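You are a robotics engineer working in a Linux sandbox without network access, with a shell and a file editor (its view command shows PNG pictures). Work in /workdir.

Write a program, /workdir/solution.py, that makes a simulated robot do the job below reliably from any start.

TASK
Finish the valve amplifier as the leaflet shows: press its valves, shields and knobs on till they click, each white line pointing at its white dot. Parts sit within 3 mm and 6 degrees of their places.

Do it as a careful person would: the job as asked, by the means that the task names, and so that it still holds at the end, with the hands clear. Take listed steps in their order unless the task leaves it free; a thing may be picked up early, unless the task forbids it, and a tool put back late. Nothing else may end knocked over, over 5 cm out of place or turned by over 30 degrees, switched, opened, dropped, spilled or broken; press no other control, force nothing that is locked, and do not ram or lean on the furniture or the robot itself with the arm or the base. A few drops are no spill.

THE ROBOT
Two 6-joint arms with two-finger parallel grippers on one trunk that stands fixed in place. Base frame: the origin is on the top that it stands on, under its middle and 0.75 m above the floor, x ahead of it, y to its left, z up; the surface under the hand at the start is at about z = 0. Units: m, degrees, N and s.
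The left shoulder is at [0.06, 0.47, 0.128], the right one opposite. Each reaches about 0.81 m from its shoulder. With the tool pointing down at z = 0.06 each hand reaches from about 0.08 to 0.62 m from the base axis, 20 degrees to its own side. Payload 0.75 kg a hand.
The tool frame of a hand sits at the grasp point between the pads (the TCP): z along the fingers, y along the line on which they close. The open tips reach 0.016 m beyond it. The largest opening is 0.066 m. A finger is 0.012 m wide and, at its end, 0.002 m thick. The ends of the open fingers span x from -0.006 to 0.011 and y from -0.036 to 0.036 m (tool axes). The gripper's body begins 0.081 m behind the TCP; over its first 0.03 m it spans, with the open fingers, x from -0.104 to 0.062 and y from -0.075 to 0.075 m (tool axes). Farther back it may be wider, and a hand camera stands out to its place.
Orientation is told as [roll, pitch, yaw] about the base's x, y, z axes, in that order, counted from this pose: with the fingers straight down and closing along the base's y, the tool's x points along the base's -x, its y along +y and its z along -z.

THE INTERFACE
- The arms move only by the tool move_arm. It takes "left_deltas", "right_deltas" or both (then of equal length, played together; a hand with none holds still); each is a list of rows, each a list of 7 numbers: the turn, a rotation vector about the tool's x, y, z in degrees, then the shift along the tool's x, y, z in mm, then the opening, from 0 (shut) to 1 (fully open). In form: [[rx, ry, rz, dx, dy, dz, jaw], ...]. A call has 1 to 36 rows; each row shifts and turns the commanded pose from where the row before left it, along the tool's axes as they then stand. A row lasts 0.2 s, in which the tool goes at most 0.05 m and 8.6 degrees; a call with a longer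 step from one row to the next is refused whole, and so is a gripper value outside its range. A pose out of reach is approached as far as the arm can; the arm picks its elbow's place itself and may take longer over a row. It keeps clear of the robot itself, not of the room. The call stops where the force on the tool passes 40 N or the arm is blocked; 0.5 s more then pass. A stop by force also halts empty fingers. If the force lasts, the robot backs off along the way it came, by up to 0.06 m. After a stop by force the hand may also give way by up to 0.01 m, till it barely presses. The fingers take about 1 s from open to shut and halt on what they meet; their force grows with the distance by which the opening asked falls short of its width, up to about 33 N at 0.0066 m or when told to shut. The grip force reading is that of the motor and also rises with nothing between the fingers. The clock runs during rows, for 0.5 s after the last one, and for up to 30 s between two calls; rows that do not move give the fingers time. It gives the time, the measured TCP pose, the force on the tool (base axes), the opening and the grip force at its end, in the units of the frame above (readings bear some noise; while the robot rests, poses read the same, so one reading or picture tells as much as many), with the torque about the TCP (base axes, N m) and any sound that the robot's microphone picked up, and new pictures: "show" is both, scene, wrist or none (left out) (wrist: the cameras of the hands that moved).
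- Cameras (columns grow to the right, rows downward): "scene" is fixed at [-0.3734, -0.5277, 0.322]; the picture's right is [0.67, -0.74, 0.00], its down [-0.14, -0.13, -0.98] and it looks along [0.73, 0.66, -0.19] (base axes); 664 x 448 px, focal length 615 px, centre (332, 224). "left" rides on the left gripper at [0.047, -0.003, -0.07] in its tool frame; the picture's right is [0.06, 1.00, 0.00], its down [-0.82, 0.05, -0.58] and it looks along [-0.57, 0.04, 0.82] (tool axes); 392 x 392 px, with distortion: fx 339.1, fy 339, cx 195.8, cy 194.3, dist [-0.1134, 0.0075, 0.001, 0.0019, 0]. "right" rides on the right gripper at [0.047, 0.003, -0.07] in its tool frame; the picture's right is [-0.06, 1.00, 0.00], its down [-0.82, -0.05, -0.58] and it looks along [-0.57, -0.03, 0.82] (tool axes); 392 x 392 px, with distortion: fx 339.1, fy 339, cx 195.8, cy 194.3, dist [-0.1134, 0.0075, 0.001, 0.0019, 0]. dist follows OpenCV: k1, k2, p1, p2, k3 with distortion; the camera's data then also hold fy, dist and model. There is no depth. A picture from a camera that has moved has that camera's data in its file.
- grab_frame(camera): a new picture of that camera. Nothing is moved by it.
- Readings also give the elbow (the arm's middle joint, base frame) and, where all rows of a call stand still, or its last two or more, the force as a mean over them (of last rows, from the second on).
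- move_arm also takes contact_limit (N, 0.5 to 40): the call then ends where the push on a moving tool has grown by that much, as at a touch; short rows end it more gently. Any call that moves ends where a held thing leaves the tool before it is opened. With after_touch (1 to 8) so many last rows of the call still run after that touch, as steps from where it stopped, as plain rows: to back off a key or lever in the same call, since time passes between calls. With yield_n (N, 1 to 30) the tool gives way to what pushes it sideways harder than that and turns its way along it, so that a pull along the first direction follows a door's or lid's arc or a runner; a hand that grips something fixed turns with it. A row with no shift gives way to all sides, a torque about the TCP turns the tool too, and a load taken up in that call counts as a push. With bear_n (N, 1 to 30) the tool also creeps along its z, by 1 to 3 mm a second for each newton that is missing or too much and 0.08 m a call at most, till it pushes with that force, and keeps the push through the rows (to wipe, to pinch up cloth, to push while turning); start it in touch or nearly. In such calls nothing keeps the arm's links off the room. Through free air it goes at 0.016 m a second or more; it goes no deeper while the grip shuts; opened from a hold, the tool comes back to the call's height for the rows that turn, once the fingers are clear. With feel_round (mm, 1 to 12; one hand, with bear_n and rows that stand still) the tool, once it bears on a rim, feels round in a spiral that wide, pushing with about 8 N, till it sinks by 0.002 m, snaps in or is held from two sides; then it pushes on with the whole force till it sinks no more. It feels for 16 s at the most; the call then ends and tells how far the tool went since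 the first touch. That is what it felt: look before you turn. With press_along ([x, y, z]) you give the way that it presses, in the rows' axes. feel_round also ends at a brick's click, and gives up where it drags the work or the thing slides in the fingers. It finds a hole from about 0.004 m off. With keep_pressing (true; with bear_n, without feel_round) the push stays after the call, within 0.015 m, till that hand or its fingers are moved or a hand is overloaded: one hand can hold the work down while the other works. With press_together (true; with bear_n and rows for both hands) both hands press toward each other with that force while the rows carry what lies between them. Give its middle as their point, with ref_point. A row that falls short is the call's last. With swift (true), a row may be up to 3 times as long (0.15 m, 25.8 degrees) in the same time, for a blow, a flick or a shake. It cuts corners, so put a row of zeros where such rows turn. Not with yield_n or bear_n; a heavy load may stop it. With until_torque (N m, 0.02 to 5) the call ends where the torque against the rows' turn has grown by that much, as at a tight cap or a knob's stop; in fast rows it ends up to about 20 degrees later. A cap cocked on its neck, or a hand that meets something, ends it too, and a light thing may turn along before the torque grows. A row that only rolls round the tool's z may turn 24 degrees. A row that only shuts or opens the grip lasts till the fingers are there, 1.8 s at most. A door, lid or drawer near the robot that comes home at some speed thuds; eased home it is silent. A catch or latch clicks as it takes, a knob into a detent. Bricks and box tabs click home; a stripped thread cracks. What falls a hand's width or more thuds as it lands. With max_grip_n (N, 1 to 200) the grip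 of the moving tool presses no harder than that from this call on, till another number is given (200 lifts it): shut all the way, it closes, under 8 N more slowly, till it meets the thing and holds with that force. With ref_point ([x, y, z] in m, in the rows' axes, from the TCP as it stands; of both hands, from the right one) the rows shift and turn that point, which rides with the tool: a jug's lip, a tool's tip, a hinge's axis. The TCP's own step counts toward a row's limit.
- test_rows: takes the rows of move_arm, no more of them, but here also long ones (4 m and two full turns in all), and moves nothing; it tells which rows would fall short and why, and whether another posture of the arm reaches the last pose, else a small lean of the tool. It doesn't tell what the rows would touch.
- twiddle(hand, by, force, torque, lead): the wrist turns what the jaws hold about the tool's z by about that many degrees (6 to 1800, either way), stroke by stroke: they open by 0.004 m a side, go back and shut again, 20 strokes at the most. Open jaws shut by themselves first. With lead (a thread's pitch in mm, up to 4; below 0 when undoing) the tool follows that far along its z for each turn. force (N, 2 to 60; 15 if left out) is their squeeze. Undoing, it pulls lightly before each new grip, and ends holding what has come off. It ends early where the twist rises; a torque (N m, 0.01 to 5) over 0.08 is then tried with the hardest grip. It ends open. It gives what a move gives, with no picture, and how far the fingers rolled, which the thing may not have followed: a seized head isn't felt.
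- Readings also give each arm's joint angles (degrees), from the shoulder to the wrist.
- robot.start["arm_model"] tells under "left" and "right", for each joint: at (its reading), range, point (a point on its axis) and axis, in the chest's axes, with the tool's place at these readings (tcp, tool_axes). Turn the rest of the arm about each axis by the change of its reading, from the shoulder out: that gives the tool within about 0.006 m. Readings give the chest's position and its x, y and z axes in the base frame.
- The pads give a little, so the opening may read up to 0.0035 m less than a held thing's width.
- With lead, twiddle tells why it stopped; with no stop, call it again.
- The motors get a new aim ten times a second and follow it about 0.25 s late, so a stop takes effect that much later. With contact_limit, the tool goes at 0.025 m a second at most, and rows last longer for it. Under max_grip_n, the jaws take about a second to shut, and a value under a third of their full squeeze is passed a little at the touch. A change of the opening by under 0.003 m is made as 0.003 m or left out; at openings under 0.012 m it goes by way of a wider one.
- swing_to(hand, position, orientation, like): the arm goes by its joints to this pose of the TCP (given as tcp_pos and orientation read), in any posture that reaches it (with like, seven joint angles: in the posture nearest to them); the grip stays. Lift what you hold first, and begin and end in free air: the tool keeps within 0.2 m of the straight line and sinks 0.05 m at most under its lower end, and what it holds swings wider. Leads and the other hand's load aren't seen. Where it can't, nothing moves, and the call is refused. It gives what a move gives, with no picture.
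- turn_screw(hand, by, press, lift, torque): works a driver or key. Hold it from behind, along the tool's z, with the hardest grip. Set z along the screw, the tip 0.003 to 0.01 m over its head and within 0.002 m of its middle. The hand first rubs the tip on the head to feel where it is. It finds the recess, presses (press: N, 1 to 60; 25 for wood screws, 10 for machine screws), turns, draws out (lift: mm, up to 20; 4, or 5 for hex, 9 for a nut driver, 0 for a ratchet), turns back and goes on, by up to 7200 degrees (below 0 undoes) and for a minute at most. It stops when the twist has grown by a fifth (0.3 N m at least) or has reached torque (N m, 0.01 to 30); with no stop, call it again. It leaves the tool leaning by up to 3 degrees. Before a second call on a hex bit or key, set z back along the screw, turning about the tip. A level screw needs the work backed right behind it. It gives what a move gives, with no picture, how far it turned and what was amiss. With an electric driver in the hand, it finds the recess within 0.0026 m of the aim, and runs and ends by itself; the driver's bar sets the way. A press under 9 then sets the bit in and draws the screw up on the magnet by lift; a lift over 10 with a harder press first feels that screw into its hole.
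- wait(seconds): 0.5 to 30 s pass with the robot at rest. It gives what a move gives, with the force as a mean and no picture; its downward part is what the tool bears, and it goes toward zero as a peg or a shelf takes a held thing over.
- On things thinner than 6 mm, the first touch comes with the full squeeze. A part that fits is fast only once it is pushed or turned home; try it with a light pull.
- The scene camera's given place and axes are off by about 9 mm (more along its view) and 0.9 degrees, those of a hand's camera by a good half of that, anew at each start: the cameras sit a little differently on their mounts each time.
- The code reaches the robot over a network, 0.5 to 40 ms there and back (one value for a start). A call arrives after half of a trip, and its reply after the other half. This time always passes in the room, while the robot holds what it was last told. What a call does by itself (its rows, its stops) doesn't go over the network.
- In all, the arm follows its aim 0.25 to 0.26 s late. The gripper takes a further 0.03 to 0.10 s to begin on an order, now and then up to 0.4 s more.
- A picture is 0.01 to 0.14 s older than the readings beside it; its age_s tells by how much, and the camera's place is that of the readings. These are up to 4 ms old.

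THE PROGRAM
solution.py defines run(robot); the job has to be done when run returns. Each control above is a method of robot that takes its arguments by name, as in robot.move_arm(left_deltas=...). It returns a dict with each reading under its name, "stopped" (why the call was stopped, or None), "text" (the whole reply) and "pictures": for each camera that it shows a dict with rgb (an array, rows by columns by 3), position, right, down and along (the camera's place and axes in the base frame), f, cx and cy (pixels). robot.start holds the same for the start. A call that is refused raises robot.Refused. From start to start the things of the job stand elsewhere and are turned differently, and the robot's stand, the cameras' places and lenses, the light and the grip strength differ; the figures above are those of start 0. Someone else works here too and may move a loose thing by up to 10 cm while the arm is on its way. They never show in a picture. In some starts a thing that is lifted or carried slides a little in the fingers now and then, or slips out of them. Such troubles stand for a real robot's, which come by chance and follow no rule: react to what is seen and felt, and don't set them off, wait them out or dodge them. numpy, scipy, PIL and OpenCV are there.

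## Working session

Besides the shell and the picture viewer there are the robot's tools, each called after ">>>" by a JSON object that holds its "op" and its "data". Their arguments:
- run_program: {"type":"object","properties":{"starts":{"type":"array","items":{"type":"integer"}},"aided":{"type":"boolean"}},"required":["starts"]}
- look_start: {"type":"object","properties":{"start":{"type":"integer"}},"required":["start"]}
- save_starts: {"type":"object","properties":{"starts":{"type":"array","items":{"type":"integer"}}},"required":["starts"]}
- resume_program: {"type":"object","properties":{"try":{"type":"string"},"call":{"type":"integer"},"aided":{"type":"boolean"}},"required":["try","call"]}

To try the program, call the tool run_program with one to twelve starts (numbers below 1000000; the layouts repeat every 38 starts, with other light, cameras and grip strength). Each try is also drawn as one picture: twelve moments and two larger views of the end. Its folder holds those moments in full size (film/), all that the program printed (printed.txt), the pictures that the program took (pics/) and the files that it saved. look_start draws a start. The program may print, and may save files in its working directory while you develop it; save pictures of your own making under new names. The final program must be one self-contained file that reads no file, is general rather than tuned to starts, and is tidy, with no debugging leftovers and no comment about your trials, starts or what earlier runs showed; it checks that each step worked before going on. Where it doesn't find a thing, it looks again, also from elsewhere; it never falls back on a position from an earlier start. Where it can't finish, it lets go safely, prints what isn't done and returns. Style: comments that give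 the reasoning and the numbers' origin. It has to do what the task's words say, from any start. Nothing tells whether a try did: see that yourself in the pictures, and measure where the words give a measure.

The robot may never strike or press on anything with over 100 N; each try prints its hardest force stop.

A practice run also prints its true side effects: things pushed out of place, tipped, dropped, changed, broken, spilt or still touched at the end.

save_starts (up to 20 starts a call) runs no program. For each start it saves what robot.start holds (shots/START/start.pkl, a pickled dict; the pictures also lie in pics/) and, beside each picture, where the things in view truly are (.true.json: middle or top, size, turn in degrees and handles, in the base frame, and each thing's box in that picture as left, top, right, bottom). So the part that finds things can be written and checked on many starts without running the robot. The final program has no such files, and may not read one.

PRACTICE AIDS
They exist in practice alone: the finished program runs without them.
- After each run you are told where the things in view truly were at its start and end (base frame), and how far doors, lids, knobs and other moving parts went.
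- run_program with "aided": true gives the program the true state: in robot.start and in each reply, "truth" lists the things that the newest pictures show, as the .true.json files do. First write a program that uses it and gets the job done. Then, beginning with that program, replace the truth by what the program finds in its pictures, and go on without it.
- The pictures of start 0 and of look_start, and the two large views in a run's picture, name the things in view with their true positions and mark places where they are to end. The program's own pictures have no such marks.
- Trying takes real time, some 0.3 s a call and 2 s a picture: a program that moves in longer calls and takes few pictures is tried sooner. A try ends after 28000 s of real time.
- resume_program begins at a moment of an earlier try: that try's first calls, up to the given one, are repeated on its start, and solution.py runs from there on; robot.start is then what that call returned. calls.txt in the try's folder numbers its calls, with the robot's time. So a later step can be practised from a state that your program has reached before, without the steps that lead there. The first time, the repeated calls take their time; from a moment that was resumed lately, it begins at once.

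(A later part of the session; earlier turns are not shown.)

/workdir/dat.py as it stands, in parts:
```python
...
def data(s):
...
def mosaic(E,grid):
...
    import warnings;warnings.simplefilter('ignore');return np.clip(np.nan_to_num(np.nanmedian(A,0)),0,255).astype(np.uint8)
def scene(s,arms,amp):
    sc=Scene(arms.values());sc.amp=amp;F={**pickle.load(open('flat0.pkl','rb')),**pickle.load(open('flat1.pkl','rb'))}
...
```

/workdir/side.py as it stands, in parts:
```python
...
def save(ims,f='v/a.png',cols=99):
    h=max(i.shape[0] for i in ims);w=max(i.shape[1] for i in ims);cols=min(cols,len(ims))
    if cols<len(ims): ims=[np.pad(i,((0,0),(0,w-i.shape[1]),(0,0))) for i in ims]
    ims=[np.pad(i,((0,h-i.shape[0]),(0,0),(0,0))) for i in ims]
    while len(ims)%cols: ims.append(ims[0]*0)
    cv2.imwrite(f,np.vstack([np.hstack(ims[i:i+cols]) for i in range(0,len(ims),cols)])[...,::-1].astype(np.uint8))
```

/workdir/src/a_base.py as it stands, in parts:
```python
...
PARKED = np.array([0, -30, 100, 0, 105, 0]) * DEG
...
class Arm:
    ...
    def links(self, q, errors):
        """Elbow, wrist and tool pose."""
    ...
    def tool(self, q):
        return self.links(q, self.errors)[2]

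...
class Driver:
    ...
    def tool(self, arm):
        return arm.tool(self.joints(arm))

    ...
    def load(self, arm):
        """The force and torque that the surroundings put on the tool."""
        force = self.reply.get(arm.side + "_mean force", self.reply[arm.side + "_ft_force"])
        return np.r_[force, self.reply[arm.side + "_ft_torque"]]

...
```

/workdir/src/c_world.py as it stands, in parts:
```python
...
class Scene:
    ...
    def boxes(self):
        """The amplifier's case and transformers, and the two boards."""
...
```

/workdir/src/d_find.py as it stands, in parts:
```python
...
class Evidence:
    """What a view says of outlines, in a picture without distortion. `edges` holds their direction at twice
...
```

```bash
cd /workdir; cat src/e_plan.py; cat e16.py; cat x_common.py; cat dat.py; cat t7.py
```

```text
# --------------------------------------------------------------------------- how to hold a part and where to put it

ROLLS = np.arange(0, 360, 15) * DEG
PAD_MIDDLE = 2 * MM
MOVE_COST = 3.0


def grip_poses(grips):
    """The tool's pose in the part's frame for grips (height on the axis that is pinched, how far beyond the
    TCP that is, the tool's angle from the axis, its roll about the axis, the fingers' gap before they shut)."""
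    height, beyond, pitch, roll, _ = np.moveaxis(grips, -1, 0)
    R = turns(UP, roll) @ turns(EY, pitch + np.pi)
    return Pose(R, height[..., None] * UP - PAD_MIDDLE * R[..., 0] - beyond[..., None] * R[..., 2])


def grip_width(kind, grips):
    return 2 * MM * kind.body[np.minimum(np.searchsorted(kind.body[:, 1], grips[..., 0] / MM), len(kind.body) - 1), 2]


def hand_points(tools, openings):
    """The centres of the hand's balls for an array of tool poses and openings, and their radii."""
    shut, spread = hand_balls(0), hand_balls(1) - hand_balls(0)
    local = shut[:, :3] + openings[..., None, None] * spread[:, :3]
    return local @ np.swapaxes(tools.R, -1, -2) + tools.p[..., None, :], shut[:, 3]


def holding_cost(kind, grips):
    """How poor grips are in themselves: infinite where the hand would be in the part's way."""
    height, beyond, pitch, _, gap = np.moveaxis(grips, -1, 0)
    points, radii = hand_points(grip_poses(grips), grip_width(kind, grips))
    free = (Stack(Pose(), kind.body).distance(points) - radii * 1.15).min(-1) > -1.8 * MM
    low, high, price = np.transpose(kind.holds) * [[MM], [MM], [1]]
    held = height[..., None] + kind.length / 2
    cost = np.where((held >= low - 1e-6) & (held <= high + 1e-6), price, np.inf).min(-1)
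    # Near the tips the pads are narrow, and a part that lies across them is held by little.
    cost = cost + np.sin(pitch) ** 2 * (np.maximum(beyond - 5 * MM, 0) / (6 * MM)) ** 2 + cramped(gap)
    return np.where(free & (beyond > -6 * MM) & (beyond < 13 * MM) & (gap < 10 * MM), cost, np.inf)


def cramped(clearance):
    return (np.maximum(6 * MM - clearance, 0) / (2.5 * MM)) ** 2


def way_out(tools):
    """The way up that doesn't take the fingers toward what lies between them."""
    closing = tools.R[..., 1]
    return unit(UP - closing[..., 2:] * closing)


def pose_costs(arm, solids, tools, openings, rise):
    """How awkward an array of tool poses are to get into and out of, and the room that they have."""
    raised = tools.shifted(way_out(tools) * rise)
    q, high = arm.solve(tools), arm.solve(raised)
    spare = np.minimum(range_left(q), range_left(high))
    tilt = np.arccos(-tools.R[..., 2, 2].clip(-1, 1))
    # A stretched arm is imprecise, and so is one that works at the end of a joint's range.
    cost = (tilt / (38 * DEG)) ** 2 + (np.maximum(42 * DEG - q[..., 2], 0) / (14 * DEG)) ** 2
    cost += (np.maximum(9 * DEG - spare, 0) / (6 * DEG)) ** 2 + (np.maximum(np.abs(q[..., 3]) - 90 * DEG, 0) / (30 * DEG)) ** 2
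    usable = (spare > 2 * DEG) & (tilt < 70 * DEG) & (np.abs(q - high).max(-1) < 40 * DEG)
    clearance = np.full(cost.shape, -np.inf)
    if usable.any():
        points, radii = hand_points(tools[usable], np.broadcast_to(openings, cost.shape)[usable])
        points = np.stack([points, points + way_out(tools[usable])[:, None] * 22 * MM])
        clearance[usable] = (room(solids, points) - radii).min(axis=(0, 2))
    return cost + cramped(clearance), clearance


class Place:
    """Somewhere to put a part. `entry` is how far it has to be lowered after it first meets something;
    `onward` is, for each roll about its axis, the cost of what would be left to do."""

    def __init__(self, pose, entry=0.0, final=False):
        self.pose, self.entry, self.final = pose, entry, final
        self.onward = np.zeros(len(ROLLS))

    def rolled(self):
        return self.pose @ Pose(turns(UP, ROLLS), np.zeros((len(ROLLS), 3)))

    def costs(self, arm, solids, tools, openings):
        cost, clearance = pose_costs(arm, solids, tools, openings, self.entry + 25 * MM)
        return cost * (1.5 if self.final else 1), clearance


def grip_grid(kind):
    """A kind's usable grips, by rolls and all else, and what each costs in itself."""
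    heights = [h for low, high, _ in kind.holds for h in np.linspace(low, high, 1 + int((high - low) / 9))]
    grips = np.array([(h * MM - kind.length / 2, beyond * MM, pitch * DEG, 0, 4 * MM) for h in heights
                      for beyond in (4, 10) for pitch in range(-130, 131, 10)])
    cost = holding_cost(kind, grips)
    return grips[cost < np.inf] + ROLLS[:, None, None] * np.eye(5)[3], cost[cost < np.inf]


def plan_move(arms, scene, part, goal, stops, rng, now=True):
    """The first move of the cheapest way to bring a part to its goal, if need be with stops where it is put
    down and taken anew, or by the other hand. Unless `now`, it only goes as far as a stop. Gives the cost,
    the least room, the arm, the grip and the place."""
    kind, solids = part.kind, scene.solids(part)
    grips, holding = grip_grid(kind)
    tools, openings = grip_poses(grips), grip_width(kind, grips) + 2 * grips[..., 4]
    here = Place(part.pose, 25 * MM)

    def table(place):
        """Costs by the part's roll at the place, by arm, and by grip."""
        cost = np.array([place.costs(arm, solids, place.pose @ tools, openings)[0] for arm in arms])
        return np.array([np.roll(cost, -k, axis=1) for k in range(len(ROLLS))])

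    if kind is not SHIELD:
        goal.onward = np.where(ROLLS == 0, 0, np.inf)
    # In the last move the hand's camera should face the white line.
    places, tables = [goal] + stops, [table(place) for place in [goal] + stops]
    tables[0] = tables[0] + (kind is not SHIELD) * 0.5 * (1 + np.cos(grips[..., 3]))
    for stop in stops:
        stop.onward = np.full(len(ROLLS), np.inf)
    for _ in range(3):
        ahead = np.min([(costs + place.onward[:, None, None, None]).min(0) for place, costs in zip(places, tables)], 0)
        for stop, costs in zip(stops, tables[1:]):
            stop.onward = (costs + ahead + holding).min(axis=(1, 2, 3)) + MOVE_COST

    # Only a part that stands upright keeps its roll when the fingers shut.
    direct = now and (kind is SHIELD or (part.lined and part.upright()))
    first, options = table(here)[0] + holding, []
    for place, costs in list(zip(places, tables))[0 if direct else 1:]:
        total = first + costs + place.onward[:, None, None, None]
        for side, arm in enumerate(arms):
            roll, *index = np.unravel_index(total[:, side].argmin(), total[:, side].shape)
            options.append((total[:, side].min(), len(options), arm, grips[tuple(index)], place, roll))

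    def polished(cost, _, arm, grip, place, roll):
        """Tight spots lie between the grid's steps."""
        for size in (1, 0.7, 0.5, 0.3):
            tried = grip + rng.normal(0, size, (120, 5)) * [3 * MM, 3 * MM, 6 * DEG, 7 * DEG, 1.5 * MM]
            tried[0] = grip
            held, opened = grip_poses(tried), grip_width(kind, tried) + 2 * tried[:, 4]
            (taking, room_here), (putting, room_there) = (
                at.costs(arm, solids, pose @ held, opened) for at, pose in ((here, part.pose), (place, place.rolled()[roll])))
            total = taking + putting + holding_cost(kind, tried) + place.onward[roll]
            grip = tried[total.argmin()]
        return total.min(), np.min([room_here, room_there, tried[:, 4]], 0)[total.argmin()], arm, grip, place

    return min((polished(*option) for option in sorted(options)[:4] if option[0] < np.inf), key=lambda plan: plan[0], default=None)


def goal_place(amp, kind, index):
    """A valve's base sits on its socket, a shield on the deck, a knob 1.3 mm above it."""
    if kind is KNOB:
        xy, foot, line, entry = SHAFTS[index], DECK + 1.3 * MM, SHAFT_DOT, 12.5 * MM
    elif kind is SHIELD:
        xy, foot, line, entry = SOCKETS[index], DECK - 0.7 * MM, EX, 70 * MM
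    else:
        xy, foot, line, entry = SOCKETS[index], SOCKET_TOP - 13 * MM, SOCKET_DOT, 13 * MM
    return Place(amp @ Pose(axes_from(UP, line), np.r_[xy, foot + kind.length / 2]), entry, final=True)


def stopping_places(scene, part, bare, rng):
    """Free places where a part can stand or lie. Valves stand only in the holes of their board."""
    kind, solids = part.kind, scene.solids(part)
    others = [other.solid() for other in scene.parts if other is not part]
    stops = []
    if kind in (SHORT, TALL) and scene.valve_board:
        for hole in HOLES:
            pose = scene.valve_board @ Pose(p=np.r_[hole, FOAM_TOP - 13 * MM + kind.length / 2])
            if room(others, pose @ kind.skin).min() > 4 * MM:
                stops.append(Place(pose, 13 * MM))
    for standing, count in ((True, 0 if kind in (SHORT, TALL) else 8), (False, 8)):
        count += len(stops)
        for _ in range(400):
            axis = UP if standing else heading(rng.uniform(0, 7))
            floor = rng.choice([0, 8 * MM]) if standing else 0
            middle = np.r_[rng.uniform([0.14, -0.33], [0.46, 0.33]) + scene.amp.p[:2] * [0, 1], floor]
            pose = Pose(axes_from(axis, EX), middle + UP * (kind.length / 2 if standing else kind.radius))
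            # All round it the ground is level and nothing stands near.
            around = middle + heading(ROLLS) * (kind.radius + 8 * MM)
            around = np.vstack([around + (axis - axis * UP) * kind.length * end for end in (-0.5, 0, 0.5)])
            level = np.abs(room(solids, around + UP * 12 * MM) - 12 * MM).max() < 0.5 * MM
            if level and (floor or bare(around)) and len(stops) < count:
                stops.append(Place(pose))
    return stops


SHORT.holds, TALL.holds = [(34, 56, 0), (16, 27, 0.5), (4, 9, 6)], [(44, 80, 0), (17, 30, 0.5), (4, 9, 6)]
SHIELD.holds, KNOB.holds = [(20, 60, 0)], [(8, 12, 0)]
def go(d,sc,arm,q,rng):
    r=find_route(sc.solids(),arm,d.joints(arm),q,hand_balls(arm.opening),rng)
    if r is None: return False
    ok=d.follow(arm,r)
    if not ok: print('STOP',d.reply['stopped'],[l for l in d.reply['text'].split('\n') if 'reach' in l],q/DEG)
    return ok
def shot(d,sc,arm,target,dist,slants,merit,rng):
    for k,(q,eye) in enumerate(viewpoints(sc.solids(),arm,d.joints(arm),np.array(target),dist,slants,merit,rng)):
        if go(d,sc,arm,q,rng): return d.look(arm)
        if k>4: break
    print('no view',arm.side,target)
def apart(dirs): return lambda u,q:min([angle_between(u,w) for w in dirs],default=0)
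def run(robot):
    d=Driver(robot);rng=np.random.default_rng(0);sc=Scene(d.arms.values());t0=time.process_time();V=[];TR={}
    def keep(v,tag):
        if v: V.append(dict(vdump(v),tag=tag))
        for t in d.reply.get('truth',[]): TR[t['name'],tuple(np.round(t['centre'],2))]=t
    for a in d.arms.values(): go(d,sc,a,PARKED,rng)
    amp=None;S=[]
    for arm in d.arms.values():
        if amp is None:
            v=shot(d,sc,arm,(0.3,0.05,0.05),(.3,.36),(0,25),lambda u,q:u[2],rng);amp=search_amp(v);amp=flat_pose(*amp.p[:2],yaw_of(amp))
        Q=[]
        for k in range(9):
            v=shot(d,sc,arm,amp@np.array([0,-0.03,DECK]),(.17,.3),(0,38),lambda u,q:min([np.linalg.norm((q-o)*[2,2,1.5,1,1.3,.6]) for o in Q],default=u[2])-(q[2]<30*DEG),rng)
            if v is None: continue
            Q.append(v.q);a,pl,px=track_amp(v,amp,20*MM);keep(v,'cal')
            if len(pl)<12:
                a=search_amp(v)
                if a is not None: a,pl,px=track_amp(v,a,3*MM)
            if len(pl)>=12: S.append((v,v.camera.inv()@a));amp,m=calibrate(list(d.arms.values()),amp,S)
        go(d,sc,arm,PARKED,rng)
    print('cal',len(S),(np.median(m)/MM).round(2),(m.max()/MM).round(2),round(time.process_time()-t0))
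    for arm in d.arms.values():
        s=1 if arm.side=='left' else -1
        def pair(v,tag):
            keep(v,tag)
            if v is None: return
            for sg in(1,-1):
                q=arm.reach(v.tool.shifted(v.camera.R[:,0]*0.02*sg))
                if q is not None and arm_room(sc.solids(),arm,q,hand_balls(arm.opening))>0.005: d.follow(arm,[q]);keep(d.look(arm),'mate');return
        for x,y in((0.2,0.17),(0.4,0.17),(0.42,0.35),(0.2,0.35)):
            dirs=[]
            for k in range(4):
                t=np.array([x,amp.p[1]+s*y,0.02]);v=shot(d,sc,arm,t,(.28,.34),(0,35),apart(dirs) if k else lambda u,q:4*u[2],rng)
                pair(v,'survey') if k<2 else keep(v,'survey')
                if v: dirs.append(unit(v.camera.p-t))
        for t in((0.35,amp.p[1]+s*0.58,0.04),(0.55,amp.p[1]+s*0.4,0.15),(0.55,amp.p[1]+s*0.12,0.15)):
            pair(shot(d,sc,arm,t,(.3,.4),(45,70),lambda u,q:u@unit(np.array([0.2,amp.p[1]+s*0.2,0.4])-t)*3,rng),'far')
        go(d,sc,arm,PARKED,rng)
    print('survey',round(time.process_time()-t0))
    P=[t for t in TR.values() if t['name'] in('short valve','tall valve','valve shield','pointer knob')];print(len(P))
    for arm in d.arms.values():
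        for i,t in enumerate(P):
            if ('valve'==t['name'][-5:])!=(arm.side=='left'): continue
            dirs=[];c=np.array(t['centre'])
            for k in range(4):
                v=shot(d,sc,arm,c,(.2,.27),(0,45),apart(dirs),rng);keep(v,i)
                if v: dirs.append(unit(v.camera.p-c))
        go(d,sc,arm,PARKED,rng)
    pickle.dump(dict(arms=adump(d),amp=(amp.R,amp.p),V=V,truth=list(TR.values()),P=P),open('data.pkl','wb'))

import pickle,time
np.set_printoptions(precision=4,suppress=True,linewidth=200)
HP=np.array([[0,.036,.016],[0,-.036,.016],[.06,0,-.07],[-.104,.03,-.095],[-.104,-.03,-.095],[.03,.075,-.081],[.03,-.075,-.081],[-.03,.075,-.081],[-.03,-.075,-.081],[0,0,-.2]])
def high(arm,q0,q,zmin=0.135):
    if q0 is q: zmin+=0.012
    for t in np.linspace(0.1,1,10 if q0 is not q else 1):
        P=arm.tool(q0+(q-q0)*t)@HP
        if P[:,2].min()<zmin or (P[:,0]-np.maximum(P[:,2],0)*0.45).max()>0.40 or np.hypot(P[:,0],P[:,1]).min()<0.13: return False
    return True
def gohigh(d,arm,q,z=0.135):
    if high(arm,d.joints(arm),q,z): return d.follow(arm,[q])
    for k in range(300):
        rng=np.random.default_rng(k);m=(d.joints(arm)+q)/2+rng.normal(size=6)*0.25
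        if arm.reach(arm.tool(m)) is not None and high(arm,d.joints(arm),m,z) and high(arm,m,q,z): return d.follow(arm,[m,q])
    print('no path');return False
def do_cal(d,n=9,verbose=False):
    for arm in d.arms.values(): d.follow(arm,[PARKED])
    amp=None;S=[];rng=np.random.default_rng(0)
    for arm in d.arms.values():
        s=1 if arm.side=='left' else -1
        if amp is None:
            q=arm.reach(aimed(arm,np.array([0.27,0.14,0.38]),np.array([0.31,0.05,0.05]),np.pi/2));gohigh(d,arm,q)
            v=d.look(arm);amp=search_amp(v);print('amp',amp and amp.p)
            amp=flat_pose(*amp.p[:2],np.arctan2(amp.R[1,0],amp.R[0,0]))
        C=[]
        while len(C)<150:
            tgt=amp@np.array([0,-0.03,DECK]);el=rng.uniform(0,38)*DEG
            eye=tgt+rng.uniform(.17,.3)*(np.sin(el)*heading(rng.uniform(0,6.28))+np.cos(el)*UP)
            q=arm.reach(aimed(arm,eye,tgt,rng.uniform(0,6.28)),2*DEG)
            if q is not None and abs(q[3])<1.9 and q[2]>30*DEG and high(arm,q,q): C.append(q)
        C=np.array(C);Wt=np.array([2,2,1.5,1,1.3,0.6]);ch=[int(np.argmin(np.abs(C[:,3])+np.abs(C[:,5])))]
        while len(ch)<n: ch.append(int(np.argmax(np.min(np.linalg.norm((C[:,None]-C[ch][None])*Wt,axis=2),1))))
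        while ch:
            k=min(ch,key=lambda i:np.abs(C[i]-d.joints(arm)).max());ch.remove(k)
            if not gohigh(d,arm,C[k]): print('fail');continue
            v=d.look(arm);a,pl,px=track_amp(v,amp,20*MM)
            if len(pl)<12:
                a=search_amp(v)
                if a is not None: a,pl,px=track_amp(v,a,3*MM)
            if verbose: print(arm.side,len(pl),(C[k]-v.q)/DEG)
            if len(pl)>=12: S.append((v,v.camera.inv()@a));amp,m=calibrate(list(d.arms.values()),amp,S)
        gohigh(d,arm,PARKED)
    print('cal',len(S),np.median(m)/MM,m.max()/MM,amp.p,np.arctan2(amp.R[1,0],amp.R[0,0])/DEG)
    for arm in d.arms.values(): print(arm.side,(arm.errors[:6]/DEG).round(1),(arm.errors[6:9]/MM).round(1),(arm.errors[9:14]/DEG).round(1),(arm.errors[14:]/MM).round(1))
    return amp,S
def vdump(v): return dict(side=v.arm.side,q=v.q,width=v.width,pic=dict(rgb=v.rgb.astype(np.uint8),f=v.focal[0],fy=v.focal[1],cx=v.centre[0],cy=v.centre[1],dist=v.dist))
def adump(d): return {s:dict(a.__dict__,command=None,nominal_mount=(a.nominal_mount.R,a.nominal_mount.p)) for s,a in d.arms.items()}

def aload(D):
    out={}
    for k,v in D.items():
        a=Arm.__new__(Arm);a.__dict__.update(v);a.nominal_mount=Pose(*v['nominal_mount']);out[k]=a
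    return out
def vload(arms,v): return View(arms[v['side']],v['q'],v['pic'],v['width'])
def use_cal(d,f):
    D=pickle.load(open(f,'rb'))
    for s,a in D['arms'].items(): d.arms[s].errors=a['errors']
    return Pose(*D['amp'])
def down(p,h): return Pose(axes_from(-UP,heading(h)),p)
def line(d,arm,T,**o):
    A=d.tool(arm);n=int(A.gap(T)[0]/0.02)+1
    return d.follow(arm,[arm.solve(A.toward(T,k/n),arm.errors) for k in range(1,n+1)],**o)
def st(d,arm,tag,T=None):
    r=d.reply;s=arm.side;t=d.tool(arm)
    print(tag,'p',(t.p/MM).round(1),'err',None if T is None else ((t.p-T.p)/MM).round(1),'F',r[s+'_ft_force'],'w',r[s+'_width'],'g',r[s+'_grip_force'],'stop',r['stopped'])
def say(d): print('   TEXT',[l for l in d.reply['text'].split('\n') if not l.startswith(('left_','right_','chest','clock','pictures'))],[k for k in d.reply if not k.startswith(('left_','right_','chest','clock','pictures','text','stopped','truth'))])
def tru(d,name):
    for t in d.reply.get('truth',[]):
        if name in t['name']: print('   T',t['name'],t['centre'],t['yaw'],t['tilt'])
def push(d,arm,forces,q=None):
    d.heard='';o=[]
    for F in forces:
        q=d.joints(arm)
        d.play(arm,[q+arm.sag(q)+arm.trim+arm.wind_up(q,np.array([0,0,-F,0,0,0]))]*5);o.append('%d:%.0fN %.1f'%(F,d.load(arm)[2],d.tool(arm).p[2]/MM))
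        if d.heard: break
    q=d.joints(arm);d.play(arm,[q+arm.sag(q)+arm.trim]*4);print('push',o,d.heard,d.load(arm)[:3])
def near(d,arm,name,p):
    d.look(arm);t=min([t for t in d.reply['truth'] if name in t['name']],key=lambda t:np.linalg.norm(t['centre']-p),default=None);return t and (t['centre'],t['yaw'],t['tilt'])
def tilted(p,a,phi,flip=1):
    z=-UP*np.cos(phi)+heading(a)*np.sin(phi);return Pose(axes_from(z,-flip*heading(a)),p)
exec(open('side.py').read())
FILES={int(f.split('start')[1].split('/')[0]):f for f in sorted(glob.glob('runs/02[23]_start*/data.pkl'))}
def data(s):
    D=pickle.load(open(FILES[s],'rb'));arms=aload(D['arms']);amp=Pose(*D['amp']);V=[]
    if '022_' in FILES[s] or '023_' in FILES[s]:
        for a in arms.values(): a.errors=a.errors+np.eye(17)[8]*0.0007
    for v in D['V']:
        w=vload(arms,v);w.tag=v['tag'];V.append(w)
    t=[t for t in D['truth'] if t['name']=='valve amplifier'][0]
    G=amp@flat_pose(*t['centre'][:2],t['yaw']*DEG).inv()
    for t in D['truth']+D['P']: t['c']=G@np.array(t['centre']) if 'centre' in t else None
    return arms,amp,V,D['P'],D['truth']
def crop(v,p,half=0.06,n=240):
    z=unit(p-v.camera.p);R=axes_from(z,v.camera.R[:,0]);g=p+square(n,2*half/n)@R.T
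    return np.clip(cv2.remap(v.rgb,v.project(g).astype(np.float32),None,cv2.INTER_CUBIC),0,255).astype(np.uint8)
SH={'short valve':SHORT,'tall valve':TALL,'valve shield':SHIELD,'pointer knob':KNOB}
def overlay(v,sh,p,a,half,n=240):
    im=crop(v,p,half,n);R=axes_from(unit(p-v.camera.p),v.camera.R[:,0]);eye=unit(v.camera.p-p);F=sh.frames(a[None],eye[None])[0]
    k=int(round(np.arcsin(np.clip(F[:,2]@eye,-1,1))/(5*DEG)))+18;L=sh.lines@F.T+p;Q=(L-v.camera.p)@R;uv=Q[...,:2]/Q[...,2:]*np.linalg.norm(p-v.camera.p)/(2*half/n)+(n-1)/2
    for w,l in zip(sh.weights[k],uv):
        if w: cv2.circle(im,tuple((l.mean(0)*16).astype(int)),14,(0,255,0),-1,cv2.LINE_AA,4)
    return im
def mosaic(E,grid):
    A=np.array([np.where(e.shows(grid)[...,None],np.exp(sample(e.picture,e.pixels(grid)))-LOGC,np.nan) for e in E if e.shows(grid[::8,::8]).any()])
    import warnings;warnings.simplefilter('ignore');return np.clip(np.nan_to_num(np.nanmedian(A,0)),0,255).astype(np.uint8)
def scene(s,arms,amp):
    sc=Scene(arms.values());sc.amp=amp;F={**pickle.load(open('flat0.pkl','rb')),**pickle.load(open('flat1.pkl','rb'))}
    sc.valve_board,sc.knob_board,sc.leaflet=(Pose(*F[s,n]) for n in('valve board','knob board','amplifier leaflet'));sc.clutter=[];return sc
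def evcrop(e,p,half=0.06,n=200):
    R=axes_from(unit(p-e.camera.p),e.camera.R[:,0]);g=p+square(n,2*half/n)@R.T;m=sample(e.edges,e.pixels(g))
    hsv=np.dstack([(np.arctan2(m[...,1],m[...,0])/DEG%360)/2,np.full((n,n),200),np.clip(np.hypot(m[...,0],m[...,1])*220,0,255)]).astype(np.uint8)
    t=(sample(e.cues,e.pixels(g))[...,:3]*255).astype(np.uint8)
    return [crop(e.view,p,half,n),cv2.cvtColor(hsv,cv2.COLOR_HSV2RGB),t]
import sys
exec(open('dat.py').read())
rng=np.random.default_rng(0);PP={**pickle.load(open('parts0.pkl','rb')),**pickle.load(open('parts1.pkl','rb'))}
def desc(pl,part):
    if pl is None: return 'NONE'
    c,r,arm,g,place=pl;return '%s c%.0f r%.1f h%.0f b%.0f p%.0f g%.1f>%s'%(arm.side[0],c,r/MM,(g[0]+part.kind.length/2)/MM,g[1]/MM,g[2]/DEG,g[4]/MM,'G' if place.final else 'U' if place.pose.R[2,2]>.9 else 'L')
for s in [int(a) for a in sys.argv[1:]]:
    arms,amp,V,P,T=data(s);sc=scene(s,arms,amp);K={k.name:k for k in SH.values()};sc.parts=[Part(K[n],p,R[:,2]) for n,R,p in PP[s]];o=[];t0=time.time()
    for kind,idx in((SHORT,(0,1)),(TALL,(2,3)),(SHIELD,(0,1)),(KNOB,(0,1,2))):
        for p,i in zip([p for p in sc.parts if p.kind is kind],idx):
            if p.upright(): p.pose=Pose(axes_from(UP,heading(rng.uniform(0,7))),p.pose.p);p.lined=True
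            g=goal_place(amp,kind,i);sol=sc.parts
            if kind is SHIELD: pass
            pl=plan_move(list(arms.values()),sc,p,g,stopping_places(sc,p,lambda x:True,rng),rng);o.append(kind.name[:3]+('U ' if p.upright() else 'L ')+desc(pl,p));p.pose=g.pose
    print(s,'%.0fs'%(time.time()-t0),' | '.join(o),flush=True)
```

```bash
cd /workdir; cat t5.py t6.py off.py
```

```text
import sys
exec(open('dat.py').read())
rng=np.random.default_rng(0);out={}
for s in list(FILES)[int(sys.argv[1])::2]:
    arms,amp,V,P,T=data(s);sc=scene(s,arms,amp);t0=time.time()
    E=[Evidence(v,sc.boxes()) for v in V if v.tag=='survey'];y=amp.p[1]
    m=find_parts((SHORT,TALL),[e for e in E if e.view.arm.side=='left'],sc,(.08,y+.05),(.54,y+.45),rng)
    m+=find_parts((SHIELD,KNOB),[e for e in E if e.view.arm.side=='right'],sc,(.08,y-.42),(.54,y-.05),rng);o=[]
    for p in sc.parts:
        t=min([t for t in P if SH[t['name']] is p.kind],key=lambda t:np.linalg.norm(t['c']-p.pose.p));d=np.linalg.norm(t['c']-p.pose.p)/MM;tl=np.arccos(p.pose.R[2,2])/DEG
        o.append('%s%s %.0f/%.2f'%(p.kind.name[:3],'' if d<4 and abs(tl-t['tilt'])<8 else '!!(%.0f,%.0f,%d)'%(d,tl,t['tilt']),*p.score[:2]))
    print(s,'%.0fs'%(time.time()-t0),[k.name for k in m] or '',' '.join(o),flush=True)
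    out[s]=[(p.kind.name,p.pose.R,p.pose.p) for p in sc.parts]
pickle.dump(out,open('parts%s.pkl'%sys.argv[1],'wb'))
import sys
exec(open('dat.py').read())
rng=np.random.default_rng(0);PP={**pickle.load(open('parts0.pkl','rb')),**pickle.load(open('parts1.pkl','rb'))}
for s in list(FILES)[int(sys.argv[1])::2]:
    arms,amp,V,P,T=data(s);sc=scene(s,arms,amp);K={k.name:k for k in SH.values()};sc.parts=[Part(K[n],p,R[:,2]) for n,R,p in PP[s]]
    dy=yaw_of(amp)/DEG-[t for t in T if t['name']=='valve amplifier'][0]['yaw']
    for p in sc.parts:
        i=int(np.argmin([np.linalg.norm(t['c']-p.pose.p) for t in P]));t=P[i];E=[Evidence(v,sc.boxes()) for v in V if v.tag==i];oth=[o for o in sc.parts if o is not p]
        if len(E)<2: continue
        a=p.pose.R[:,2];n=40
        r=[fit(p.kind,E,np.tile(p.pose.p,(n,1)),unit(sg*a+rng.normal(0,.002/p.kind.lever,(n,3))),2*MM,rng,8,oth)[0] for sg in(1,-1)]
        g,sn,m,ax=max(r,key=lambda x:x[0]);pose=Pose(axes_from(ax,EX),m);L=''
        if p.kind is not SHIELD:
            an,nv,cl,rv=find_line(p.kind,pose,E,oth);dv=pose.R@heading(an)
            L='line n%.1f %.2f/%.2f z%.1f'%(nv,cl,rv,dv[2])+(' err %.1f'%((np.arctan2(dv[1],dv[0])/DEG-dy-t['yaw']+(135 if p.kind is KNOB else 90)+180)%360-180) if t['tilt']==0 else '')
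        print(p.kind.name[:3],'U' if t['tilt']==0 else 'L',s,'%.0f/%.2f flip %.0f'%(g,g/sn,r[0][0]-r[1][0]),'dp %.1f'%(np.linalg.norm(m-p.pose.p)/MM),'dt %.1f'%(np.arccos(ax[2])/DEG-t['tilt']),L)
import glob
for f in sorted(glob.glob('/workdir/src/*.py')): exec(compile(open(f).read(),f,'exec'))
exec(open('/workdir/x_common.py').read())
```

View /workdir/start0/pics/000_scene.png

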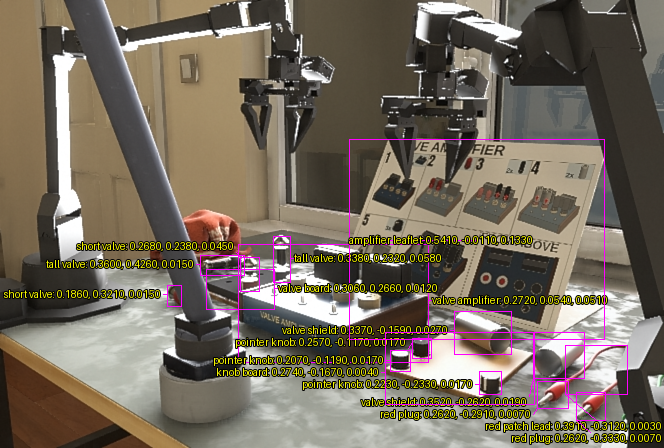

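```bash
cd /workdir; cat > lay.py <<'E'
import json,glob,numpy as np,sys
def layout(s):
    T={}
    for f in glob.glob(f'shots/{s}/pics/*.true.json'):
        D=json.load(open(f));D=D if isinstance(D,list) else D.get('things',D)
        for t in D:
            if 'centre' in t: T[t['name'],tuple(t['centre'])]=t
    return list(T.values())
if __name__=='__main__':
  for s in range(38):
    T=layout(s);o=[]
    for n,c in(('short valve','s'),('tall valve','t'),('valve shield','S'),('pointer knob','k')):
        o+=[c+str(int(t['tilt'])) for t in T if t['name']==n]
    a=[t for t in T if t['name']=='valve amplifier']
    print(s,a and (a[0]['centre'][:2],a[0]['yaw']),' '.join(o))
E
python3 lay.py; ls shots/0 shots/0/pics | head -20
```

```text
0 ([0.272, 0.054], -92.0) s92 s0 t91 t0 S90 S90 k0 k0 k0
1 ([0.305, 0.05], -90.0) s92 s92 t0 t34 S102 S90 k0 k88 k0
2 ([0.313, 0.022], -180.0) s92 s105 t91 t91 S0 S90 k88 k0 k0
3 ([0.345, 0.069], -87.0) s0 s0 t91 t0 S0 S90 k0 k88 k0
4 ([0.306, 0.058], -19.0) s0 s0 t0 t0 S0 S0 k0 k0 k88
5 ([0.305, 0.05], -90.0) s92 s92 t91 t91 S89 S81 k27 k88
6 ([0.279, 0.046], 5.0) s92 s0 t91 t91 S90 S90 k0 k0 k0
7 ([0.272, 0.005], -4.0) s92 s92 t0 t91 S90 S90 k88 k0 k0
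8 ([0.305, 0.15], -90.0) s92 s31 t91 t90 S100 S0 k0 k88 k0
9 ([0.321, 0.062], 86.0) s92 s0 t90 t0 S0 S90 k0 k0 k0
10 ([0.305, 0.05], -90.0) s0 s0 t91 t91 S91 S102 k0 k0 k0
11 ([0.276, 0.06], 13.0) s92 s0 t0 t0 S90 S90 k0 k0 k0
12 ([0.305, -0.05], -90.0) s0 s29 t0 t91 S90 S90 k0 k0 k0
13 ([0.305, 0.05], -90.0) s0 s0 t91 t91 S90 S101 k0 k0 k0
14 ([0.305, 0.05], -90.0) s92 s92 t0 t0 S0 S90 k0 k26 k0
15 ([0.317, 0.046], 98.0) s92 s92 t0 t0 S0 S82 k0 k0 k0
16 ([0.271, 0.098], 177.0) s92 s92 t0 t91 S90 S90 k25 k0 k0
17 ([0.305, 0.05], -90.0) s0 s92 t91 t91 S90 S100 k0 k0 k0
18 ([0.355, 0.032], -89.0) s92 s92 t91 t48 S0 S91 k0 k0 k0
19 ([0.305, -0.05], -90.0) s92 s0 t0 t90 S89 S89 k0 k0 k33
20 ([0.311, 0.041], -89.0) s0 s47 t0 t91 S91 S90 k0 k0 k0
21 ([0.305, 0.05], -90.0) s92 s0 t91 t34 S90 S91 k0 k0 k0
22 ([0.314, 0.048], 2.0) s92 s92 t91 t0 S0 S89 k0 k0 k88
23 ([0.268, -0.026], -89.0) s0 s0 t91 t91 S90 S90 k0 k0 k0
24 ([0.307, 0.037], -174.0) s92 s0 t91 t0 S0 S91 k34 k0
25 ([0.312, 0.071], 1.0) s0 s0 t0 t0 S90 S90 k0 k0 k0
26 ([0.32, 0.02], -92.0) s92 s0 t0 t0 S90 S90 k0 k0 k0
27 ([0.305, -0.05], -90.0) s91 s92 t91 t91 S90 S102 k0 k31
28 ([0.305, 0.05], -90.0) s0 s91 t0 t91 S91 S91 k0 k88 k0
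29 ([0.305, 0.05], -90.0) s92 s34 t0 t91 S91 S91 k0 k0 k0
30 ([0.351, 0.06], 92.0) s92 s91 t0 t0 S89 S0 k0 k88 k0
31 ([0.301, 0.107], -16.0) s92 s0 t0 t0 S90 S90 k0 k0 k0
32 ([0.32, 0.076], -87.0) s0 s92 t91 t0 S90 S0 k0 k0 k0
33 ([0.299, 0.068], -91.0) s0 s105 t0 t0 S91 S90 k0 k0 k0
34 ([0.307, 0.074], -10.0) s0 s0 t91 t0 S0 S90 k0 k0 k0
35 ([0.305, 0.05], -90.0) s0 s91 t0 t0 S89 S89 k0 k0 k0
36 ([0.305, 0.163], -85.0) s92 s0 t91 t0 S0 S90 k0 k0 k0
37 ([0.337, 0.037], -91.0) s0 s0 t0 t90 S0 S90 k0 k0 k0
shots/0:
pics
start.pkl

shots/0/pics:
000_left.json
000_left.png
000_left.true.json
000_right.json
000_right.png
000_right.true.json
000_scene.json
000_scene.png
000_scene.true.json
```

```bash
cd /workdir; df -h . | tail -1; du -sh runs; ls runs/023_start0; ls runs/023_start0/pics | wc -l; ls runs/023_start0/pics | tail -4; tail -3 runs/023_start0/calls.txt | cut -c1-200; cat side.py; python3 - <<'E'
from lay import *
import collections
R=collections.defaultdict(list)
for s in range(38):
    T=layout(s);a=[t for t in T if t['name']=='valve amplifier'][0]
    for t in T: R[t['name']].append((t['centre'][0],t['centre'][1]-a['centre'][1],t['centre'][2],*t['size']))
for n,v in R.items():
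    v=np.array(v);print(n,len(v),v.min(0).round(2),v.max(0).round(2))
E
```

```text
/dev/vda        252G  3.0G   79G   4% /
1.4G	runs
calls.txt
data.pkl
film
film.png
pics
printed.txt
solution.py
236
283_right.json
283_right.png
285_right.json
285_right.png
244 560.0 s move_arm
245 560.8 s move_arm
246 564.5 s move_arm
exec(open('off.py').read())
def side(v,p,ax,z0,z1,half,sc=7):
    n=unit(np.cross(ax,v.camera.p-p));zs=np.arange(z1,z0,-1/sc);rs=np.arange(-half,half,1/sc)
    P=p+zs[:,None,None]*MM*ax+rs[None,:,None]*MM*n
    im=cv2.remap(v.rgb,v.project(P).astype(np.float32),None,cv2.INTER_CUBIC)
    im=np.clip(255*(np.clip(im,0,255)/255)**0.7,0,255).astype(np.uint8).copy()
    for z in range(int(np.ceil(z0/5))*5,int(z1),5):
        y=int((z1-z)*sc);cv2.line(im,(0,y),(8,y),(0,255,255),1);cv2.line(im,(int(half*sc)-3,y),(int(half*sc)+3,y),(0,255,255),1)
        if z%10==0: cv2.putText(im,str(z),(10,y+4),0,0.4,(0,255,255),1)
    for r in range(-int(half/5)*5,int(half)+1,5): cv2.line(im,(int((r+half)*sc),len(im)-10),(int((r+half)*sc),len(im)),(0,255,255),1)
    return im
def load(f):
    D=pickle.load(open(f,'rb'));arms=aload(D['arms'])
    return arms,Pose(*D['amp']),[vload(arms,v) for v in D['V']]
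def save(ims,f='v/a.png',cols=99):
    h=max(i.shape[0] for i in ims);w=max(i.shape[1] for i in ims);cols=min(cols,len(ims))
    if cols<len(ims): ims=[np.pad(i,((0,0),(0,w-i.shape[1]),(0,0))) for i in ims]
    ims=[np.pad(i,((0,h-i.shape[0]),(0,0),(0,0))) for i in ims]
    while len(ims)%cols: ims.append(ims[0]*0)
    cv2.imwrite(f,np.vstack([np.hstack(ims[i:i+cols]) for i in range(0,len(ims),cols)])[...,::-1].astype(np.uint8))Traceback (most recent call last):
  File "<stdin>", line 6, in <module>
KeyError: 'size'
```

```bash
cd /workdir; python3 - <<'E'
from lay import *
import collections
R=collections.defaultdict(list)
for s in range(38):
    T=layout(s);a=[t for t in T if t['name']=='valve amplifier'][0]
    for t in T: R[t['name']].append((t['centre'][0],t['centre'][1]-a['centre'][1],t['centre'][2],*t.get('size',[0,0,0])))
for n,v in R.items():
    v=np.array(v);print(n,len(v),v.min(0).round(2),v.max(0).round(2))
E
cat > t8.py <<'E'
exec(open('dat.py').read())
ims=[]
for s in [0,2,7,12,19,27]:
    arms,amp,V,P,T=data(s);sc=scene(s,arms,amp)
    E=[Evidence(v,sc.boxes()) for v in V if v.tag in('survey','cal')]
    xs=np.arange(.52,.06,-.002);ys=np.arange(.55,-.5,-.002)
    g=np.stack([*np.meshgrid(xs,ys,indexing='ij'),np.zeros((len(xs),len(ys)))],-1)
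    ims.append(mosaic(E,g))
save(ims,cols=2)
E
python3 t8.py
```

```text
valve amplifier 38 [0.27 0.   0.05 0.22 0.18 0.1 ] [0.36 0.   0.05 0.22 0.18 0.1 ]
short valve 76 [0.1  0.11 0.02 0.03 0.03 0.07] [0.3  0.36 0.04 0.03 0.03 0.07]
tall valve 76 [0.29 0.11 0.02 0.03 0.03 0.1 ] [0.5  0.38 0.06 0.03 0.03 0.1 ]
valve shield 76 [ 0.22 -0.32  0.02  0.04  0.04  0.08] [ 0.47 -0.12  0.05  0.04  0.04  0.08]
pointer knob 111 [ 0.16 -0.3   0.01  0.02  0.02  0.02] [ 0.31 -0.12  0.02  0.02  0.02  0.02]
amplifier leaflet 36 [ 0.52 -0.11  0.13  0.42  0.19  0.26] [0.6  0.12 0.13 0.42 0.19 0.26]
knob board 36 [ 0.21 -0.25  0.    0.13  0.16  0.01] [ 0.31 -0.18  0.    0.13  0.16  0.01]
valve board 36 [0.24 0.18 0.01 0.12 0.14 0.02] [0.31 0.24 0.01 0.12 0.14 0.02]
red plug 62 [ 0.21 -0.41  0.01  0.01  0.01  0.07] [ 0.26 -0.31  0.01  0.01  0.01  0.07]
red patch lead 35 [ 0.34 -0.39  0.    0.    0.    0.  ] [ 0.39 -0.33  0.    0.    0.    0.  ]
green patch lead 5 [ 0.39 -0.47  0.    0.    0.    0.  ] [ 0.39 -0.42  0.    0.    0.    0.  ]
orange t-shirt 6 [0.38 0.44 0.03 0.   0.   0.  ] [0.38 0.48 0.03 0.   0.   0.  ]
green plug 4 [ 0.26 -0.42  0.01  0.01  0.01  0.07] [ 0.26 -0.41  0.01  0.01  0.01  0.07]
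synthesizer speed knob 2 [ 0.36 -0.62  0.06  0.    0.    0.  ] [ 0.36 -0.6   0.06  0.    0.    0.  ]
synthesizer decay knob 2 [ 0.36 -0.67  0.06  0.    0.    0.  ] [ 0.36 -0.66  0.06  0.    0.    0.  ]
synthesizer tune knob 2 [ 0.36 -0.56  0.06  0.    0.    0.  ] [ 0.36 -0.55  0.06  0.    0.    0.  ]
synthesizer level knob 2 [ 0.36 -0.73  0.06  0.    0.    0.  ] [ 0.36 -0.71  0.06  0.    0.    0.  ]
patch synthesizer 2 [ 0.3  -0.64  0.03  0.26  0.17  0.06] [ 0.3  -0.63  0.03  0.26  0.17  0.06]
```

View /workdir/v/a.png

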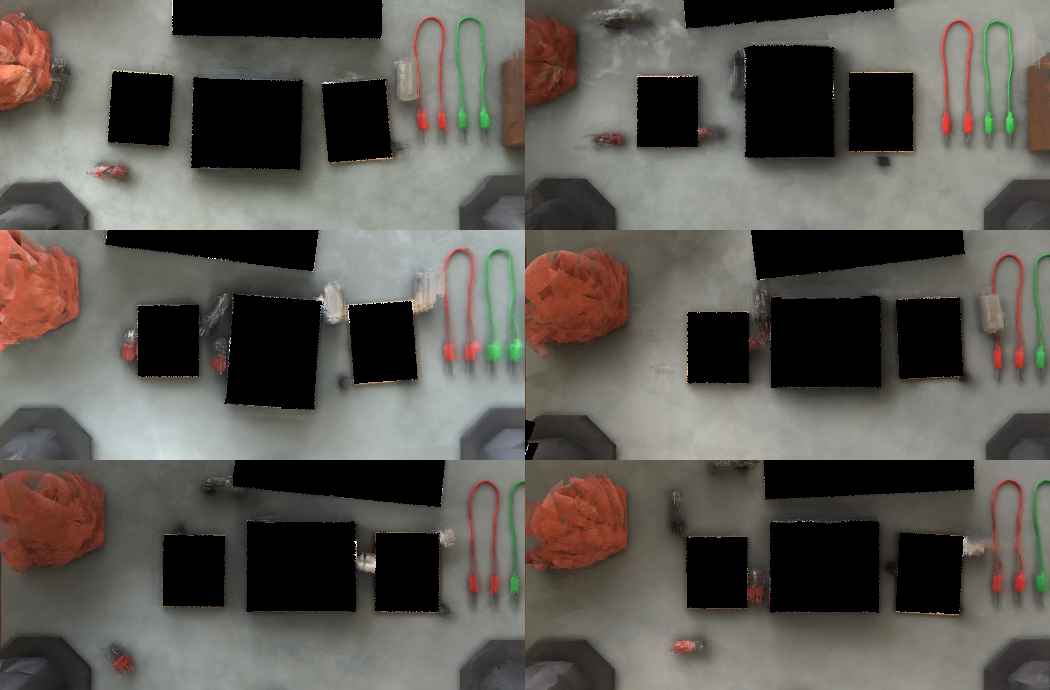

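```bash
cd /workdir; cat t4.py; python3 - <<'E'
exec(open('dat.py').read())
arms,amp,V,P,T=data(0)
for a in arms.values(): print([np.round(x,3) for x in a.links(PARKED,a.errors)[:2]],a.tool(PARKED).p,a.tool(PARKED).R[:,2], a.nominal_mount.p)
E
```

```text
import sys
exec(open('dat.py').read())
rng=np.random.default_rng(0);out={}
for s in list(FILES)[int(sys.argv[1])::2]:
    arms,amp,V,P,T=data(s);sc=Scene(arms.values());sc.amp=amp;N={t['name']:t for t in T}
    E=[Evidence(v,sc.boxes()) for v in V if v.tag=='survey'];y=amp.p[1];o=[]
    for n,sh,lo,hi,tu in(('valve board',VALVE_BOARD,(.12,y+.1),(.48,y+.4),(0,np.pi)),('knob board',KNOB_BOARD,(.12,y-.4),(.48,y-.1),(0,np.pi)),('amplifier leaflet',LEAFLET,(.48,y-.22),(.68,y+.22),(-2,-1.15))):
        t0=time.time();p,q=find_flat(sh,E,lo,hi,tu,rng);t=N.get(n);out[s,n]=(p.R,p.p)
        o.append('%.2f %s %.1f %.0fs'%(q,((p.p-t['c'])[:2]/MM).round(0),(yaw_of(p)/DEG-t['yaw']+90)%180-90,time.time()-t0) if t else 'none')
    print(s,' | '.join(o),flush=True)
pickle.dump(out,open('flat%s.pkl'%sys.argv[1],'wb'))
[array([-0.037,  0.47 ,  0.418]), array([0.245, 0.471, 0.521])] [0.2574 0.4762 0.321 ] [ 0.0619  0.0249 -0.9978] [ 0.0484 -0.0025 -0.0701]
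[array([-0.038, -0.472,  0.418]), array([ 0.244, -0.467,  0.52 ])] [ 0.2712 -0.4664  0.3222] [ 0.1366  0.0041 -0.9906] [ 0.0467  0.0037 -0.0716]
```

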